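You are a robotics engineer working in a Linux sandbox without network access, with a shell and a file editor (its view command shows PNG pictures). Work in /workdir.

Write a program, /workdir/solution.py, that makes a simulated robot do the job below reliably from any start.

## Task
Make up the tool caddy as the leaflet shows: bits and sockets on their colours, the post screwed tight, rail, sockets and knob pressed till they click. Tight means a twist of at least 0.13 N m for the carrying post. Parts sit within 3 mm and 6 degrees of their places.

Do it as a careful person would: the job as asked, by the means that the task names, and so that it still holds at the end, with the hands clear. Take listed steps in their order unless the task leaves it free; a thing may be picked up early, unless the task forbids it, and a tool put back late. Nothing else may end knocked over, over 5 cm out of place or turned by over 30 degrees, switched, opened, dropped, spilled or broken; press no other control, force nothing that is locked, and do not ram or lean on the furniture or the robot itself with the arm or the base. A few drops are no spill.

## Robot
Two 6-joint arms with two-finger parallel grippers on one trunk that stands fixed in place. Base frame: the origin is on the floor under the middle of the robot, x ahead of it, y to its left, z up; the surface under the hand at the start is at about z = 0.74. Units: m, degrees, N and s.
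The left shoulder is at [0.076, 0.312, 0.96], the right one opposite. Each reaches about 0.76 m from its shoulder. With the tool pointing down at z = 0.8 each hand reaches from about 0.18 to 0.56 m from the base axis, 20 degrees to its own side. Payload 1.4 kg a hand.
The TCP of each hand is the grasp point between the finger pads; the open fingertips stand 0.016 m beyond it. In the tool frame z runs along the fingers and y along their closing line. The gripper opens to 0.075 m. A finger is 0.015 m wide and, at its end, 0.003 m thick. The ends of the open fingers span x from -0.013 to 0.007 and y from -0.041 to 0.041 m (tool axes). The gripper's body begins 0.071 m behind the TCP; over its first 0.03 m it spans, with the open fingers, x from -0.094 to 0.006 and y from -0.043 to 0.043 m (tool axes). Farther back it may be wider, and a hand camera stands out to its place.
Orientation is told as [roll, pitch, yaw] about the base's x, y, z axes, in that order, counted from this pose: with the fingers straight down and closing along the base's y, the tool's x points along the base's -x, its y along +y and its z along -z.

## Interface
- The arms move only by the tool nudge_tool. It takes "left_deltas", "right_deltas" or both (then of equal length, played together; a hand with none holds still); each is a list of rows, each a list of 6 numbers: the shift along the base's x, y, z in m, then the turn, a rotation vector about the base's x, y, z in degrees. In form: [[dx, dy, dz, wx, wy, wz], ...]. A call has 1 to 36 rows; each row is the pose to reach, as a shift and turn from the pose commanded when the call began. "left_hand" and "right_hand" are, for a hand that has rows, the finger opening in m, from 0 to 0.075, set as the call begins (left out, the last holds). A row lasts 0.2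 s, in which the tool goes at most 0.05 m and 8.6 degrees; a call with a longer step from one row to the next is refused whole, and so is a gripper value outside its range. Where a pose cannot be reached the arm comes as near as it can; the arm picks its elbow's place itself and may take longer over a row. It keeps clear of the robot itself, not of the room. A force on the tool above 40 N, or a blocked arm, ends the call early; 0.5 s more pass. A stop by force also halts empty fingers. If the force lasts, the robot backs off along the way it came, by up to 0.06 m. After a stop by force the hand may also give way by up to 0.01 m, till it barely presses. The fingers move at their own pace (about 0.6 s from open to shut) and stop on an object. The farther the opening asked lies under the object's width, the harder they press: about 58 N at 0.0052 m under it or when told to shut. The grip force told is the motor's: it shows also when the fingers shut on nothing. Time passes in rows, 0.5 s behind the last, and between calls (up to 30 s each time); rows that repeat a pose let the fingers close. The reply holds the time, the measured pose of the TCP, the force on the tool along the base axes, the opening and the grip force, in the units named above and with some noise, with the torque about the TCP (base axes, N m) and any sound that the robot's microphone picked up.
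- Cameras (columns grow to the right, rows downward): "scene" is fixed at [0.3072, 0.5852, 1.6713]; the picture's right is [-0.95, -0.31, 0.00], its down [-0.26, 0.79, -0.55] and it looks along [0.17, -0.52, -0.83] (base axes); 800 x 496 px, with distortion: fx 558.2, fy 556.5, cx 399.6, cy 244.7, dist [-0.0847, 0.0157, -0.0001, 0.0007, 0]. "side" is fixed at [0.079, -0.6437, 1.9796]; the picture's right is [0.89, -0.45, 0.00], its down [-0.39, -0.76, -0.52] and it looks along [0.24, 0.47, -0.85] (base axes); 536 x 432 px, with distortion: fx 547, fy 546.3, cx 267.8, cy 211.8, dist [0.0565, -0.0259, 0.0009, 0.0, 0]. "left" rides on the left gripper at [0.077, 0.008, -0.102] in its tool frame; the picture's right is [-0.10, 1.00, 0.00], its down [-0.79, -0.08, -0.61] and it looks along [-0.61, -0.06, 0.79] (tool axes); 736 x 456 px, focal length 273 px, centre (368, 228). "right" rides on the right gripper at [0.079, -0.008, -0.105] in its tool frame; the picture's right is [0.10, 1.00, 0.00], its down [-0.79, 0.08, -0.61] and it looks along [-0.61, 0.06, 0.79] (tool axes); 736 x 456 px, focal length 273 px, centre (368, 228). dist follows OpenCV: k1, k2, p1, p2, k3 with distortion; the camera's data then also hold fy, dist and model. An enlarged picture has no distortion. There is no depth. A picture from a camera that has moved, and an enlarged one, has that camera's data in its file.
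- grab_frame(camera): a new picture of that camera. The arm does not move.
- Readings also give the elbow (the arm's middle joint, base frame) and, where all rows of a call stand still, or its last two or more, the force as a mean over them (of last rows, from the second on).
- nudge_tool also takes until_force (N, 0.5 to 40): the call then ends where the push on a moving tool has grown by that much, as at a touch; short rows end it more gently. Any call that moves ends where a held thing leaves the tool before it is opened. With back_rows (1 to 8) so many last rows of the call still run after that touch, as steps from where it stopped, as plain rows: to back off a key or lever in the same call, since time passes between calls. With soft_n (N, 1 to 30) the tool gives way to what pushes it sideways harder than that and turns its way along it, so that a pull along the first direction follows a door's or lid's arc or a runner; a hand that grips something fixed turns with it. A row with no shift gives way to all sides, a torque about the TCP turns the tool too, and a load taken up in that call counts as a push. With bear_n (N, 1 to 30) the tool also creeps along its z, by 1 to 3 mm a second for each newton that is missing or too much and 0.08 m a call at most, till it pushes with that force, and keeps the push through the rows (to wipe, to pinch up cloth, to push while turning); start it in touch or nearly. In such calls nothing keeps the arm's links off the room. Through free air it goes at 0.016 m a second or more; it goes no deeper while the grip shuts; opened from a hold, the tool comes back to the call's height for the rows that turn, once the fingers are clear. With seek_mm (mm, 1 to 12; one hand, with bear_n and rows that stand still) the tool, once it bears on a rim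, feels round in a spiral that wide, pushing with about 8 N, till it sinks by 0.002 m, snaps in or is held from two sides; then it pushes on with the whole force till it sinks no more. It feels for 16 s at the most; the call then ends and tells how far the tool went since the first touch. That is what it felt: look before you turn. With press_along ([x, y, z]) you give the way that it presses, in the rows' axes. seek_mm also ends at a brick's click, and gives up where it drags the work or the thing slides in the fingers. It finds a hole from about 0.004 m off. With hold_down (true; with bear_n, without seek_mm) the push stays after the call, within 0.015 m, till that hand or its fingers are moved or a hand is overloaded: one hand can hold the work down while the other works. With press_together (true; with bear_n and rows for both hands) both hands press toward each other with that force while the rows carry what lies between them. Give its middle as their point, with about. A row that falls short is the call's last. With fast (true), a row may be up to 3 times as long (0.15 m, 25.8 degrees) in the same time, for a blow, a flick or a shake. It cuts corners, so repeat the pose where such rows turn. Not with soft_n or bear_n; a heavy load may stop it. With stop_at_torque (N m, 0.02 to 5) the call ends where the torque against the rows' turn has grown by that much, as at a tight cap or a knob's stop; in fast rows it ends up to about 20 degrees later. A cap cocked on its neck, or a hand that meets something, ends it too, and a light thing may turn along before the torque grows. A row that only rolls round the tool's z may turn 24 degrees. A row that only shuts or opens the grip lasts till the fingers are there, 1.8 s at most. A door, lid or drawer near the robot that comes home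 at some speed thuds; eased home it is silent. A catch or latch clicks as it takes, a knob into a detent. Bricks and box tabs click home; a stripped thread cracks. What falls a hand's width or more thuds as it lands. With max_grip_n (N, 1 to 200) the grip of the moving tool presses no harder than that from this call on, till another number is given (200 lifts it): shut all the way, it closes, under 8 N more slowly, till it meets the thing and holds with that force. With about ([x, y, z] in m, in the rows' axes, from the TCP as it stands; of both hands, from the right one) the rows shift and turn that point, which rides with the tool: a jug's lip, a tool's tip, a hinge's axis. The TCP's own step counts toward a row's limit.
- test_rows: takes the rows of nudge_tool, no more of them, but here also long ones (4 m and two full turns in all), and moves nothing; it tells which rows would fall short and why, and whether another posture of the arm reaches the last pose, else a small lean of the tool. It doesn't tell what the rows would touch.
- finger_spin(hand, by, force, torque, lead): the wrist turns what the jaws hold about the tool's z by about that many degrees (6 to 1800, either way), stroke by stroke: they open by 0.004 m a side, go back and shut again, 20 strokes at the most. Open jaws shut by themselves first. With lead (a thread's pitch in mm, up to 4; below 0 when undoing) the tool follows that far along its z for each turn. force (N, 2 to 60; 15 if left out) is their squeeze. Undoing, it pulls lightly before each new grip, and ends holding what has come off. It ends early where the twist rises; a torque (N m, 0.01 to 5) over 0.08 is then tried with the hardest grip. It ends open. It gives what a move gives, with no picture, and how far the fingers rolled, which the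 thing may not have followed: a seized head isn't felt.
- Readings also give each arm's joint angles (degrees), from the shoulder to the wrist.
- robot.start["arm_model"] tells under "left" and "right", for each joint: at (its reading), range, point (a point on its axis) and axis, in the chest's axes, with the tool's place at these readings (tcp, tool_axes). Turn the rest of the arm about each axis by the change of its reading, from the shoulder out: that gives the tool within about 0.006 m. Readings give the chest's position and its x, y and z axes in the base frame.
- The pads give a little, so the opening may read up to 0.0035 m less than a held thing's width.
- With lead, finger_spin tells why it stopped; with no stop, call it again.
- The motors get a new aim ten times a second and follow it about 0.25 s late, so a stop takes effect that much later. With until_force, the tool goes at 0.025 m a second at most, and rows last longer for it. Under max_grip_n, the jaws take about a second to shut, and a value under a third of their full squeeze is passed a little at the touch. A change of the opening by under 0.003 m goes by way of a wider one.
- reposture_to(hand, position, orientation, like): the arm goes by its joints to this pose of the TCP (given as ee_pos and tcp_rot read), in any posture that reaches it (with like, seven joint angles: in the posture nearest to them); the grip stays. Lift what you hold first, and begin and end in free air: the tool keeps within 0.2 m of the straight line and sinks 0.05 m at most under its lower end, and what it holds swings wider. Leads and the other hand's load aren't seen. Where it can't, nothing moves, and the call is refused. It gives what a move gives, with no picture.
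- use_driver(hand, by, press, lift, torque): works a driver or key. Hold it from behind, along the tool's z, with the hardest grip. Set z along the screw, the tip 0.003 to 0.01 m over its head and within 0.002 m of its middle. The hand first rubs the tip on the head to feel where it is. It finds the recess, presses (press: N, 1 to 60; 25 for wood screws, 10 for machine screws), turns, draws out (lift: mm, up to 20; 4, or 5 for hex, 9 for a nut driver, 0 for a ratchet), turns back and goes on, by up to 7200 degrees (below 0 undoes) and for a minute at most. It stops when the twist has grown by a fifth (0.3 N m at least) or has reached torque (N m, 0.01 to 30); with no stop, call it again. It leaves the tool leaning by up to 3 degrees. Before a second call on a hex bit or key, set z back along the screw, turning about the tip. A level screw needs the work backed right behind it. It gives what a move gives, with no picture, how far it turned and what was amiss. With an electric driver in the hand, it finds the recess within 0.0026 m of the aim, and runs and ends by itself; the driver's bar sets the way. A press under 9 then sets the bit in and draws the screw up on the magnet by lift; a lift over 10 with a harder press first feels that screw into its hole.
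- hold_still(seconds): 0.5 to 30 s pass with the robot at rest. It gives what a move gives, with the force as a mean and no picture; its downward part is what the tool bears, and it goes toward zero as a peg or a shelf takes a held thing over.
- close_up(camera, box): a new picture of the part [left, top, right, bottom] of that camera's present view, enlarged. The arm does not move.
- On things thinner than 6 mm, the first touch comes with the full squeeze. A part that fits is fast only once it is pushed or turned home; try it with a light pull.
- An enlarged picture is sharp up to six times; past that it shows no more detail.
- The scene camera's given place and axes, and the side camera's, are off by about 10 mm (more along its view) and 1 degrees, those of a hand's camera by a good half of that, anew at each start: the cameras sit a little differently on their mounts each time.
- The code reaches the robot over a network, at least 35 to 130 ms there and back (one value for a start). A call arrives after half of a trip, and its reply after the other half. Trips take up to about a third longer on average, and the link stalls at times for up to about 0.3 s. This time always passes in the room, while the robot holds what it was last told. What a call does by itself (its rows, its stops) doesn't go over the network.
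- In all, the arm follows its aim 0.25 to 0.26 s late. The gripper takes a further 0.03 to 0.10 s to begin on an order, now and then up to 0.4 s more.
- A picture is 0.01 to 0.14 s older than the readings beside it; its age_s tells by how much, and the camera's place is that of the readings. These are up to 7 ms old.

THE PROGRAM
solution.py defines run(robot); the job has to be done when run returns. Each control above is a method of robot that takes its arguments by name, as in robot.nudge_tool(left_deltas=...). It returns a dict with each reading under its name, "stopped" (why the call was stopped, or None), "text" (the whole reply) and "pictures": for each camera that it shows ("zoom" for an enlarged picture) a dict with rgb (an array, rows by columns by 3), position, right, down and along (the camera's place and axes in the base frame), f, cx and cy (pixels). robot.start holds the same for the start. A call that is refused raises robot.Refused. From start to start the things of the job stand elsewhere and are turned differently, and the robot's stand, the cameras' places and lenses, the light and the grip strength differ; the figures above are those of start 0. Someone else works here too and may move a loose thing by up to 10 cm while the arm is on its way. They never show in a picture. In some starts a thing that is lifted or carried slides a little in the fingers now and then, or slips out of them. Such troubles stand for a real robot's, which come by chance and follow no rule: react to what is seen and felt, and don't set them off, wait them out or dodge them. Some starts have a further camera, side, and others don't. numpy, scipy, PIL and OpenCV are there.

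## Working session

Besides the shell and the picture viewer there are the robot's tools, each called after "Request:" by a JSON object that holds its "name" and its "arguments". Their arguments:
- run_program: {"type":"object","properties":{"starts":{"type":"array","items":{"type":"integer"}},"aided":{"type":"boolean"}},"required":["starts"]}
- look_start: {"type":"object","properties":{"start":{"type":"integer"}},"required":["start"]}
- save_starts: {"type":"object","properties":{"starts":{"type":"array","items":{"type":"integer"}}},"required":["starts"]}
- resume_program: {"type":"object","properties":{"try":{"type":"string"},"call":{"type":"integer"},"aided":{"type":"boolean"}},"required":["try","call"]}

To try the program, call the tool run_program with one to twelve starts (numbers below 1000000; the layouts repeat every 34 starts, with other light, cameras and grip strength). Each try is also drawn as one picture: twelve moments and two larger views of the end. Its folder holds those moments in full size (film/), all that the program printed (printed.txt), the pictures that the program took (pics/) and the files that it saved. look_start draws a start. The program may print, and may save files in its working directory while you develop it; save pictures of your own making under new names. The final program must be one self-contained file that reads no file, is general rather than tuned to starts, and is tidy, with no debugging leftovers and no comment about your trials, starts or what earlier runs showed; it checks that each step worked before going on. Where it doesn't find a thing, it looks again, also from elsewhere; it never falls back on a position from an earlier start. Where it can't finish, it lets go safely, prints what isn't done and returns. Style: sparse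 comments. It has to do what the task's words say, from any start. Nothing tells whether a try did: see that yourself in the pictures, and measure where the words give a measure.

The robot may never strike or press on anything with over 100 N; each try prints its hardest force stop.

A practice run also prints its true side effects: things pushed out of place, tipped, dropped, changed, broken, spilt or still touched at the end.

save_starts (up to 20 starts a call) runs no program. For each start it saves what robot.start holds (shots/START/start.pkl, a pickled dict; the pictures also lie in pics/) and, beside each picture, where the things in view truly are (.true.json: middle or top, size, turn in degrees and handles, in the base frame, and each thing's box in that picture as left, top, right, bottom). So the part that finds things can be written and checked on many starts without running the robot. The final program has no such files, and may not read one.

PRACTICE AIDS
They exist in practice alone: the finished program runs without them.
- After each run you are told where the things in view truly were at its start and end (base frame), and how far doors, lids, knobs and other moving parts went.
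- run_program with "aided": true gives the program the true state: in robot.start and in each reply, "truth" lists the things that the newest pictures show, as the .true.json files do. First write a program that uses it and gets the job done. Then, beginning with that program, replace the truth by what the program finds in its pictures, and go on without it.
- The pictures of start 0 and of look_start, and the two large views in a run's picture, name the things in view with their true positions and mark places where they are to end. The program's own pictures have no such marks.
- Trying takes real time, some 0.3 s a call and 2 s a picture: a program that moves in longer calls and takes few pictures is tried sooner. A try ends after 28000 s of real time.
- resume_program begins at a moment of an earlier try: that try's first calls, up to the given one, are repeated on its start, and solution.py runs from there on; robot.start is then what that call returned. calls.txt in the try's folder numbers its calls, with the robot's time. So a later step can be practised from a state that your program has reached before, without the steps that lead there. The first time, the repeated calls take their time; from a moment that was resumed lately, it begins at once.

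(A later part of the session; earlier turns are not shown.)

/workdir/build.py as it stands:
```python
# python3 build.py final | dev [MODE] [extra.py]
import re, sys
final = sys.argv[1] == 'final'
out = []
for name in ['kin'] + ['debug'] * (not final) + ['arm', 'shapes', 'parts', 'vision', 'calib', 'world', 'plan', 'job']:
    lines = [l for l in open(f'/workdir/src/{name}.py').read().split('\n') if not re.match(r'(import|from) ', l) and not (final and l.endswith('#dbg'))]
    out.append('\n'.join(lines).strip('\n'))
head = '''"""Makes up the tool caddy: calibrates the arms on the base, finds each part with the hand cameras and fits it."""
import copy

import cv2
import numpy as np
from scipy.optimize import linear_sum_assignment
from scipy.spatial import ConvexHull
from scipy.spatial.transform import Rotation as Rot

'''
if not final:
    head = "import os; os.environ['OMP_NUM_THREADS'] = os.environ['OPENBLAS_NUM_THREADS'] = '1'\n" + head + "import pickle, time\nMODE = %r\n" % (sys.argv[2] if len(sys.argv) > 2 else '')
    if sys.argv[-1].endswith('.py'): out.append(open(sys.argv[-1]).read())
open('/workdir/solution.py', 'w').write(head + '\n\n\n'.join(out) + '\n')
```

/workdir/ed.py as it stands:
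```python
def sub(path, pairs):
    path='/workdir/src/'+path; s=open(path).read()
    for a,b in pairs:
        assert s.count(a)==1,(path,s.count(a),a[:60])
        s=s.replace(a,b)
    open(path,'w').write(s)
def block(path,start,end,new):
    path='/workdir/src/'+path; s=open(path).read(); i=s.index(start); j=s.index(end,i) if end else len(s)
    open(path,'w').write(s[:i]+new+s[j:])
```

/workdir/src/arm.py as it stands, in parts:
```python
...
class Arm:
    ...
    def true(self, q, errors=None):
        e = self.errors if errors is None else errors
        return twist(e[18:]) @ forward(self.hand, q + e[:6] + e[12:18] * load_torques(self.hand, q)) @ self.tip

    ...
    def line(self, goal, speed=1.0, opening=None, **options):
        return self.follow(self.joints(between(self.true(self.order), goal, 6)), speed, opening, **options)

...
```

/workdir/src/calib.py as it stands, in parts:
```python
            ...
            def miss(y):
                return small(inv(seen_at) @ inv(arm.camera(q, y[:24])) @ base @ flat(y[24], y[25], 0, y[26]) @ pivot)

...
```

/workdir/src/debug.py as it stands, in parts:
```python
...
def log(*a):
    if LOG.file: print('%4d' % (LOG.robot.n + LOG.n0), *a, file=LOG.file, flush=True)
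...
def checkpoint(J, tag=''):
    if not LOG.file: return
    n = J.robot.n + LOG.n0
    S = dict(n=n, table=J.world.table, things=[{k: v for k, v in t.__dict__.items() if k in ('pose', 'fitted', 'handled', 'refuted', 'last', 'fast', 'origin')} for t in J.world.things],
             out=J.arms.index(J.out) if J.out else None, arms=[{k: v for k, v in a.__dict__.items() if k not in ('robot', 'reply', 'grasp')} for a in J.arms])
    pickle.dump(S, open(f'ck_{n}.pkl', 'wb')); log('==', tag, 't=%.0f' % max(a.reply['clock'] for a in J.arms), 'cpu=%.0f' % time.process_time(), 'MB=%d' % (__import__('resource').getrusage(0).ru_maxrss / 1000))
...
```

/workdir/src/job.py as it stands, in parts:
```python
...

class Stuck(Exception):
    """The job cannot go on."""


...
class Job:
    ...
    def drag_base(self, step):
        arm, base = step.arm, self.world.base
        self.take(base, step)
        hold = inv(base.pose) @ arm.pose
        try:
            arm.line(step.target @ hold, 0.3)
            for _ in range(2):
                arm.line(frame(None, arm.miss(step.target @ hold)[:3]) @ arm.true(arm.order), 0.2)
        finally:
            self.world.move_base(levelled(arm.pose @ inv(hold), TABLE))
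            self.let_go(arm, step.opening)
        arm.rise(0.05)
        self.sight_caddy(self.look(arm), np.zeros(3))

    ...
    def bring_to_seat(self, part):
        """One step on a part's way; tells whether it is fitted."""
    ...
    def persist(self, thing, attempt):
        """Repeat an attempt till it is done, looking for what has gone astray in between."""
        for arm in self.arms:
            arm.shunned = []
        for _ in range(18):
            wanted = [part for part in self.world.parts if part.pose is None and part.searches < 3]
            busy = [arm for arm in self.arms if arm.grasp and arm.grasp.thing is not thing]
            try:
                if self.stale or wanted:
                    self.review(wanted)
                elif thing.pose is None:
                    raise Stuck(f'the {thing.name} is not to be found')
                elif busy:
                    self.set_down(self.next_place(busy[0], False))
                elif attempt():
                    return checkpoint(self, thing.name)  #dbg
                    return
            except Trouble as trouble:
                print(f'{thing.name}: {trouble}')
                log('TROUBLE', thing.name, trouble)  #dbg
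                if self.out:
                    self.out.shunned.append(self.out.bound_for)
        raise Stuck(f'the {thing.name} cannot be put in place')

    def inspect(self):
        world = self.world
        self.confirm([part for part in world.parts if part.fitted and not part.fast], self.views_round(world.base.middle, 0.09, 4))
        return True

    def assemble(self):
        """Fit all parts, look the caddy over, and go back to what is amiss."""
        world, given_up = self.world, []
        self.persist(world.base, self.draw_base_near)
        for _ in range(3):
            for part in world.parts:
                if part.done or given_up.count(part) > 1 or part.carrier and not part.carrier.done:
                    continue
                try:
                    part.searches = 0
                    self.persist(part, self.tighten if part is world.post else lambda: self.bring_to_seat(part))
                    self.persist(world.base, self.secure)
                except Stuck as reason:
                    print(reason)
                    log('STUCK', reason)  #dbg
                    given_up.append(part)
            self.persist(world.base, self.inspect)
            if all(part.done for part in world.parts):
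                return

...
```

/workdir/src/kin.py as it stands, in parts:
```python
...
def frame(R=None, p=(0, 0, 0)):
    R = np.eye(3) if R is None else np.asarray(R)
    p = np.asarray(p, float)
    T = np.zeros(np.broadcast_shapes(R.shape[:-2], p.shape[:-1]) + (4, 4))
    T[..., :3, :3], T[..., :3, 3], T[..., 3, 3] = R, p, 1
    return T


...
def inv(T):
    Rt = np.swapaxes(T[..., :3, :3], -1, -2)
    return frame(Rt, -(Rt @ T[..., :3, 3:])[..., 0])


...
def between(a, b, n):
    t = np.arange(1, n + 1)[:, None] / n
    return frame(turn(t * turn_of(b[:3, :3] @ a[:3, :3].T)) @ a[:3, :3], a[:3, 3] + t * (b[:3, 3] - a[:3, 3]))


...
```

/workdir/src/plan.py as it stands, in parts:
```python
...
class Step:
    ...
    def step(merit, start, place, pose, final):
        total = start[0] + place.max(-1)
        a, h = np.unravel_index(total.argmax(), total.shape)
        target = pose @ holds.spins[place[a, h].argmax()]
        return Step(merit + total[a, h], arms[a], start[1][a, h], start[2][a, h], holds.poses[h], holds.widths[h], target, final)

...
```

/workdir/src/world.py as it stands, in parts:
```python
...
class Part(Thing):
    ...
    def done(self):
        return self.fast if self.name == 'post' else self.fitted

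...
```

```bash
cd /workdir; for s in 176 181; do echo == $s; grep -v "settle\|   go \|   base\|   tip\|gains\|sightings" runs/048_start$s/dbg.txt | grep -v "found .*\(bit\|socket\|post\|knob\|driver\)\|tray\|leaflet\|block\|bits" | cut -c1-150 | tail -n +8; done
```

```text
== 176
  86 found level 0.71 [-0.015 -0.001  1.     0.572  0.036  0.738]
  86 drag [0.03 0.  ] []
  86 take base left -0.8 staging tilt 8 [ 0.333 -0.03   0.74 ]
  95    grip 23.0 of 22.6 [ 0.5  0.5 -0.5 -0.2  0.4  0. ]
 103    still moving
 105    still moving
 107    still moving
 108 drag [0.01 0.  ] []
 108 take base left -0.7 staging tilt 0 [ 0.362 -0.032  0.74 ]
 120    grip 23.2 of 22.6 [-0.7 -0.4  0.5 -0.1 -0.2  0. ]
 128 drag [0.01 0.  ] []
 128 take base left -0.8 staging tilt 0 [ 0.362 -0.032  0.74 ]
 137    grip 22.8 of 22.6 [-0.1  1.4  0.8 -0.5  0.3 -0.1]
 145 == base t=179 cpu=31 MB=275
 145 take level left -5.2 staging tilt 13 [0.572 0.036 0.738]
 147    sight 0.88 [ 0.4 -2.1 -0.9  0.4  0.1 -0.3]
 154    grip 15.3 of 16.0 [ 1.2 -2.9 -2.   0.7  0.5 -0. ]
 158 stop stopped in row 14 (left hand): the force on the tool passed its limit at 40 N (the reading
 159 relax [-0.1 -0.  -0.3  0.   0.   0.1] None
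 159 TROUBLE level stopped in row 14 (left hand): the force on the tool passed its limit at 40 N (the readings are from after the stop); the commanded
 163 stop out of reach
 164 relax [-0.7 -1.   0.8  0.2 -0.2 -0.4] None
 229 find base 0.87 [-0.6  0.5 -0.9 -0.1  0.   0.2]
 229 found holder 0.49 [ 0.007 -0.006  1.     0.564  0.275  0.741]
 229 found rail 0.65 [ 0.004 -0.018  1.     0.509 -0.222  0.742]
 229 found level 0.51 [-0.999 -0.046  0.019  0.376  0.146  0.746]
 229 == level t=283 cpu=48 MB=275
 229 SPOILT level [ 0.01 -1.    0.02]
 229 take level left -5.4 staging tilt 1 [0.376 0.146 0.746]
 232    sight 0.86 [-1.4 -0.1  1.  -0.1  0.4 -0. ]
 238    grip 21.0 of 22.0 [-0.2 -0.9  0.6  0.1  0.2 -0.2]
 242    held 0.88 77 [ 0.2  0.5  0.6  0.  -0.6  0.3]
 287 find base 0.95 [ 1.3  0.3  0.4  0.1  0.2 -0.1]
 287 found holder 0.46 [ 0.007 -0.005  1.     0.564  0.275  0.742]
 287 found rail 0.62 [ 0.     0.003  1.     0.509 -0.221  0.743]
 287 found level 0.71 [-0.007 -0.004  1.     0.351  0.272  0.738]
 287 take level left -1.1 final tilt 8 [0.351 0.272 0.738]
 290    sight 0.92 [ 0.7 -1.3 -1.   0.2  0.4  0. ]
 295    grip 14.7 of 16.0 [-0.2 -0.3 -0.   0.2 -0.3 -0. ]
 299    held 0.96 72 [ 0.3 -0.6 -0.1 -0.  -0.3  0. ]
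 309    seated level 0.34 [ 1.2  0.8 -0.9 -0.3  0.  -0.3]
 309 == level t=418 cpu=61 MB=275
 309 take rail right -3.7 staging tilt 23 [ 0.509 -0.221  0.743]
 312    sight 0.53 [-0.3 -2.1  0.3  0.1  0.2 -0.2]
 317    grip 22.7 of 24.0 [ 0.6 -1.1  0.4 -0.1  0.  -0. ]
 321 TROUBLE rail the arm touches something
 325 TROUBLE rail the arm touches something
 325 == rail t=448 cpu=63 MB=275
 325 SPOILT rail [-0. -0.  1.]
 329    held 0.94 178 [-0.5 -0.6  0.3  0.1  0.3 -0.3]
 338    seated rail 0.53 [ 1.7  0.5 -0.5  0.7  0.1 -0. ]
 338 == rail t=465 cpu=63 MB=275
 338 take holder left -3.9 staging tilt 8 [0.564 0.275 0.742]
 342    sight 0.78 [ 0.7  2.3  0.3  0.  -0.  -1.1]
 353    grip 23.7 of 24.0 [ 0.8 -1.1  2.4  0.3 -0.  -0. ]
 357 TROUBLE holder the arm touches something
 361 stop stopped in row 13 (left hand): the force on the tool passed its limit at 40 N (the reading
 362 relax [ 0.2  0.2  0.  -0.  -0.  -0. ] None
 362 TROUBLE holder stopped in row 13 (left hand): the force on the tool passed its limit at 40 N (the readings are from after the stop); the commande
 362 == holder t=509 cpu=65 MB=275
 362 SPOILT holder [-0.01 -0.01  1.  ]
 366    held 0.86 255 [-0.5 -0.2 -1.7  0.  -1.1  0.5]
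 375    seated holder 0.35 [0.4 0.9 1.2 0.2 0.6 0. ]
 375 == holder t=532 cpu=66 MB=275
== 181
  71    grip 36.0 of 38.0 [ 0.7  0.3 -0.   0.1 -0.  -0.4]
  75    held 0.93 101 [ 0.4  0.9 -0.2  0.  -0.3 -0. ]
  82 drag [-0.07  0.01] []
  82 take base right -0.7 staging tilt 0 [ 0.506 -0.11   0.74 ]
  92    grip 30.8 of 31.0 [-0.6  0.4 -0.3 -0.   0.2 -0.1]
 100 drag [ 0.   -0.01] []
 100 take base right -0.7 staging tilt 8 [ 0.437 -0.096  0.74 ]
 109    grip 23.1 of 22.6 [ 0.2 -0.3 -0.2 -0.   0.1  0.1]
 117 drag [ 0.   -0.01] []
 117 take base right -0.7 staging tilt 8 [ 0.437 -0.101  0.74 ]
 126    grip 23.1 of 22.6 [-0.1 -0.6 -0.3 -0.1  0.1 -0.2]
 134 == base t=163 cpu=26 MB=266
 134 take level left -7.4 staging tilt 44 [0.702 0.114 0.74 ]
 137    sight 0.69 [ 4.6  1.6 -1.3 -1.3  0.7 -6.3]
 149    grip 14.4 of 16.0 [ 0.9  0.8  0.6 -0.1  0.  -0.3]
 195 find base 0.91 [-1.5 -0.8 -0.1 -0.1  0.1  0.2]
 195 found holder 0.46 [ 0.003 -0.001  1.     0.565  0.157  0.74 ]
 195 found rail 0.71 [ 0.001  0.003  1.     0.518 -0.314  0.742]
 195 found level 0.79 [0.016 0.002 1.    0.483 0.327 0.738]
 195 take level left -3.2 staging tilt 1 [0.483 0.327 0.738]
 198    sight 0.92 [ 0.  -0.  -0.5 -0.  -0.1  0.1]
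 203    grip 14.8 of 16.0 [ 0.2 -0.3 -1.1  0.  -0.   0.2]
 272 find base 0.85 [-0.1 -0.2 -0.4 -0.2  0.1  0. ]
 272 found holder 0.30 [-0.001  0.002  1.     0.565  0.156  0.74 ]
 272 found rail 0.88 [ 0.004 -0.008  1.     0.516 -0.313  0.744]
 272 found level 0.04 [-0.009 -0.006  1.     0.393  0.496  0.739]
 311 find base 0.89 [ 0.3  0.2 -0.4 -0.2  0.  -0.1]
 311 found holder 0.31 [ 0.002 -0.004  1.     0.564  0.157  0.741]
 311 found rail 0.55 [ 0.003 -0.019  1.     0.516 -0.312  0.744]
 311 found level 0.02 [ 0.999 -0.036  0.     0.323 -0.072  0.766]
 349 find base 0.90 [-0.1  0.1 -0.3 -0.1  0.1 -0. ]
 349 found holder 0.37 [ 0.018 -0.011  1.     0.564  0.158  0.744]
 349 found rail 0.82 [ 0.002 -0.012  1.     0.519 -0.313  0.741]
 349 found level 0.03 [-0.015  0.001  1.     0.453  0.611  0.74 ]
 349 STOP the level is not to be found 
 349 take rail right -4.2 staging tilt 23 [ 0.519 -0.313  0.741]
 351    sight 0.66 [-1.3  1.   1.7  0.2 -0.5  0.1]
 358    grip 22.8 of 24.0 [-0.2 -0.3  0.1  0.2 -0.   0. ]
 362 stop out of reach
 362 relax [0. 0. 0. 0. 0. 0.] None
 364 stop out of reach
 364 relax [0. 0. 0. 0. 0. 0.] None
 427 find base 0.86 [ 0.4  0.2 -0.4 -0.2  0.1  0. ]
 427 found holder 0.40 [-0.     0.006  1.     0.566  0.158  0.743]
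 427 found rail 0.76 [ 0.002  0.004  1.     0.301 -0.501  0.742]
 427 found level 0.02 [-0.001  0.001  1.     0.602  0.565  0.74 ]
 427 take rail right -2.6 staging tilt 0 [ 0.301 -0.501  0.742]
 430    sight 0.77 [-1.4 -0.  -0.1 -0.  -0.1 -0.2]
 438    grip 22.9 of 24.0 [ 0.1 -0.6  0.1 -0.  -0.1 -0.1]
 441 stop out of reach
 442 relax [-0.4 -0.4  0.2  0.1 -0.1 -0.1] None
 442 short [-0.1823  0.0884 -0.1365  0.4341  0.8642  0.0031]
 443 relax [-0.2 -0.2  0.2  0.1 -0.   0.1] None
 443 TROUBLE rail the arm does not get there
 443 == rail t=570 cpu=98 MB=502
 443 SPOILT rail [-0.  0.  1.]
 447    held 0.89 171 [ 0.9 -0.4  0.2 -0.1  0.1 -0.1]
 457    seated rail 0.78 [-0.   0.2  1.2  0.4 -0.3  0.1]
 457 == rail t=591 cpu=99 MB=502
 457 take holder left -3.5 staging tilt 16 [0.566 0.158 0.743]
 460    sight 0.48 [-1.1 -0.5 -0.3 -0.  -0.4  0.1]
 470    grip 23.8 of 24.0 [-1.5 -0.3 -0.9  0.   0.   0. ]
 515 find base 0.87 [-2.5  2.4  0.4 -0.2 -0.3  0.2]
 515 found holder 0.66 [-0.001  0.012  1.     0.518  0.318  0.736]
 515 found level 0.35 [-0.024  0.018 -1.     0.271  0.447  0.764]
 515 take holder left -3.3 staging tilt 8 [0.518 0.318 0.736]
 518    sight 0.72 [-0.   0.5  0.9 -0.  -0.1  0.1]
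 525    grip 23.5 of 24.0 [-0.3 -0.5  0.9  0.1 -0.1 -0.1]
 533 relax [ 0.2  0.1  0.  -0.  -0.  -0.2] None
 533 == holder t=699 cpu=116 MB=502
 533 SPOILT holder [-0.    0.01  1.  ]
 533 STOP  Traceback (most recent call last):
  File "solution.py", line 2523, in run
    job.persist(part, lambda: job.bring_to_seat(part))
    ~~~~~~~~~~~^^^^^^^^^^^^^^^^^^^^^^^^^^^^^^^^^^^^^^^
  File "solution.py", line 2433, in persist
    elif attempt():
         ~~~~~~~^^
  File "solution.py", line 2523, in <lambda>
    job.persist(part, lambda: job.bring_to_seat(part))
                              ~~~~~~~~~~~~~~~~~^^^^^^
  File "solution.py", line 2310, in bring_to_seat
    arm = next(arm for arm in self.arms if arm.grasp)
StopIteration
```

View /workdir/runs/048_start181/film.png

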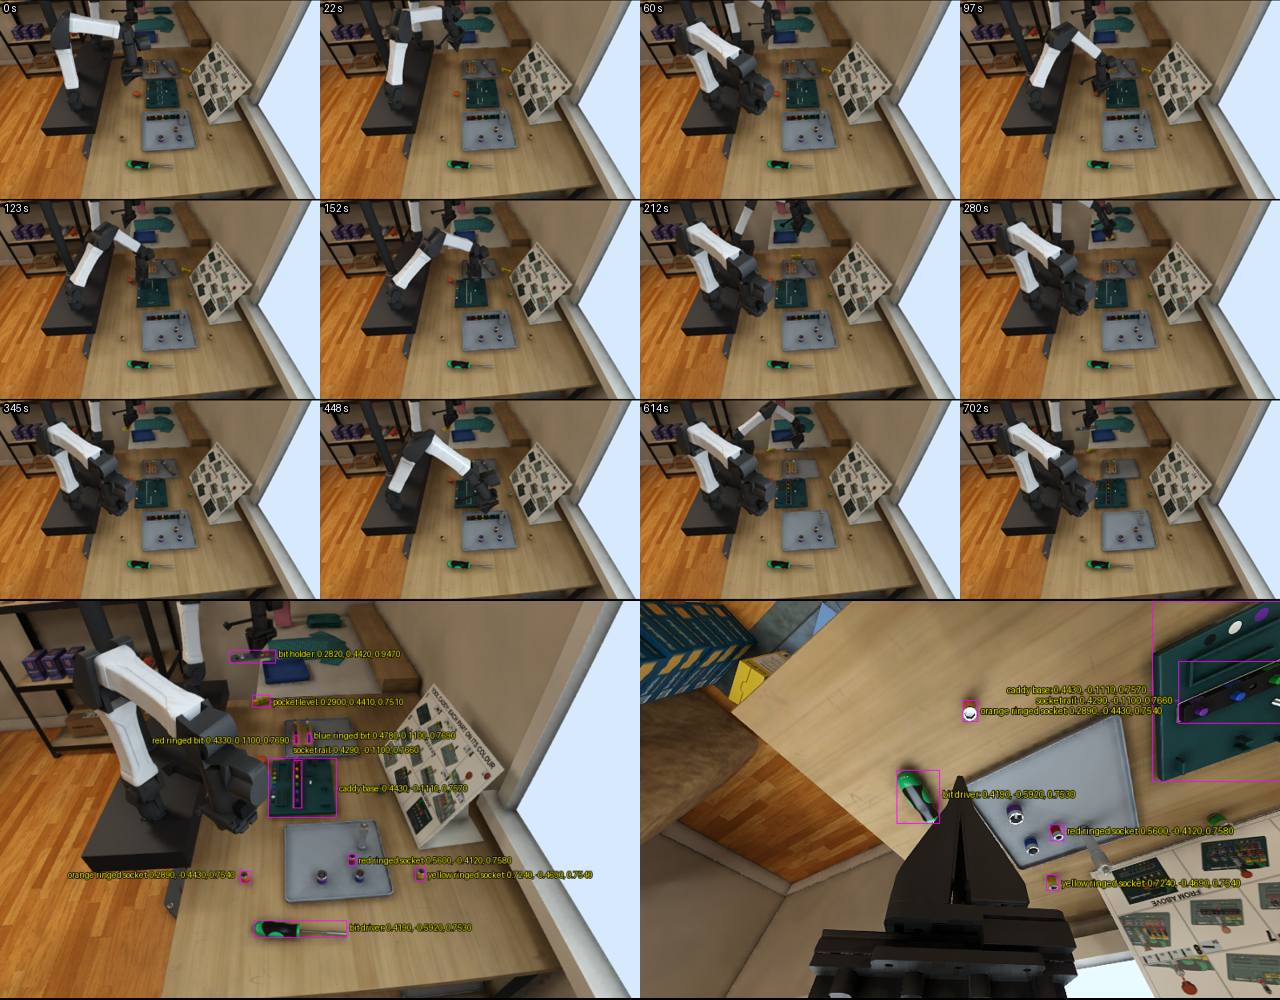

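```bash
cd /workdir; ls *.png *.md *.txt 2>/dev/null | tr '\n' ' '; python3 - <<'E'
from ed import *
sub('job.py',[('''        hold = inv(base.pose) @ arm.pose
        try:
            arm.line(step.target @ hold, 0.3)
            for _ in range(2):
                arm.line(frame(None, arm.miss(step.target @ hold)[:3]) @ arm.true(arm.order), 0.2)
''','''        hold, way = inv(base.pose) @ arm.pose, (step.target - base.pose)[:3, 3]
        # The fingers give a little before the base follows.
        goal = frame(None, 0.004 * way / (np.linalg.norm(way) + 1e-9)) @ step.target @ hold
        try:
            arm.line(goal, 0.3)
            for _ in range(2):
                arm.line(frame(None, arm.miss(goal)[:3]) @ arm.true(arm.order), 0.2)
'''),
('''looking for what has gone astray in between."""''','''looking for what has gone astray in between; tells whether it got done."""'''),
('''raise Stuck(f'the {thing.name} is not to be found')''','''raise Stuck('it is not to be found')'''),
('''                    return checkpoint(self, thing.name)  #dbg
                    return
''','''                    checkpoint(self, thing.name)  #dbg
                    return True
'''),
('''                    self.out.shunned.append(self.out.bound_for)
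        raise Stuck(f'the {thing.name} cannot be put in place')
''','''                    self.out.shunned.append(self.out.bound_for)
            except Stuck as reason:
                print(f'{thing.name}: {reason}')
                break
        log('STUCK', thing.name)  #dbg
        return False
'''),
('''                try:
                    part.searches = 0
                    self.persist(part, self.tighten if part is world.post else lambda: self.bring_to_seat(part))
                    self.persist(world.base, self.secure)
                except Stuck as reason:
                    print(reason)
                    log('STUCK', reason)  #dbg
                    given_up.append(part)
''','''                part.searches = 0
                if self.persist(part, self.tighten if part is world.post else lambda: self.bring_to_seat(part)):
                    self.persist(world.base, self.secure)
                else:
                    given_up.append(part)
'''),
('''class Stuck(Exception):
    """The job cannot go on."""''','''class Stuck(Exception):
    """Trying again would not help."""'''),
])
E
grep -h "drag \|take base" runs/04[57]_*/dbg.txt | head -40
```

```text
NOTES.md a.txt b.txt dry.txt o.png o1.png o1.txt o2.png o3.png   63 drag [-0.08 -0.02] ['red socket']
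  83 drag [-0.08 -0.02] []
  83 take base right -0.6 staging tilt 0 [ 0.51  -0.067  0.74 ]
  63 drag [-0.16 -0.01] ['red socket', 'orange socket']
  81 drag [-0.16 -0.01] ['orange socket']
 101 drag [-0.16 -0.01] []
 101 take base right -0.9 staging tilt 16 [ 0.553 -0.019  0.74 ]
  65 drag [-0.08  0.04] ['purple socket']
  82 drag [-0.08  0.04] []
  82 take base left -0.5 staging tilt 0 [0.489 0.021 0.74 ]
  62 drag [-0.08  0.02] ['orange socket']
  79 drag [-0.08  0.02] []
  79 take base right -0.6 staging tilt 0 [ 0.509 -0.124  0.74 ]
  61 drag [-0.06  0.01] ['orange socket']
  81 drag [-0.06  0.01] []
  81 take base right -0.6 staging tilt 0 [ 0.487 -0.103  0.74 ]
  62 drag [-0.12 -0.03] ['level']
  83 drag [-0.12 -0.03] []
  83 take base right -0.7 staging tilt 8 [ 0.551 -0.07   0.74 ]
  65 drag [-0.12  0.01] ['orange socket', 'yellow socket', 'green socket', 'blue socket']
  85 drag [-0.12  0.01] ['yellow socket', 'green socket', 'blue socket']
 107 drag [-0.12  0.01] ['green socket', 'blue socket']
 126 drag [-0.12  0.01] ['blue socket']
 144 drag [-0.12  0.01] []
 144 take base left -0.7 staging tilt 8 [0.516 0.024 0.74 ]
 147 drag [-0.12  0.04] []
 147 take base left -0.6 staging tilt 8 [ 0.513 -0.006  0.74 ]
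  63 drag [-0.06 -0.01] []
  63 take base right -0.6 staging tilt 0 [ 0.504 -0.107  0.74 ]
  81 drag [ 0.   -0.01] []
  81 take base right -0.7 staging tilt 8 [ 0.45  -0.114  0.74 ]
  97 drag [ 0.   -0.01] []
  97 take base right -0.7 staging tilt 8 [ 0.451 -0.116  0.74 ]
 113 drag [ 0.   -0.01] []
 113 take base right -0.7 staging tilt 8 [ 0.451 -0.122  0.74 ]
  65 drag [-0.1   0.03] ['orange socket', 'green socket']
  85 drag [-0.1   0.03] ['green socket']
 100 drag [-0.1   0.03] []
 100 take base left -0.6 staging tilt 8 [0.515 0.029 0.74 ]
  65 drag [-0.1   0.03] ['blue socket']
```

```bash
cd /workdir; python3 build.py dev; timeout 280 python3 t58.py 2>&1 | tail -3
```

```text
      [0.356 0.056]
  take knob r-1.8/29 [0.    0.    0.031]
 -> True 1s
```

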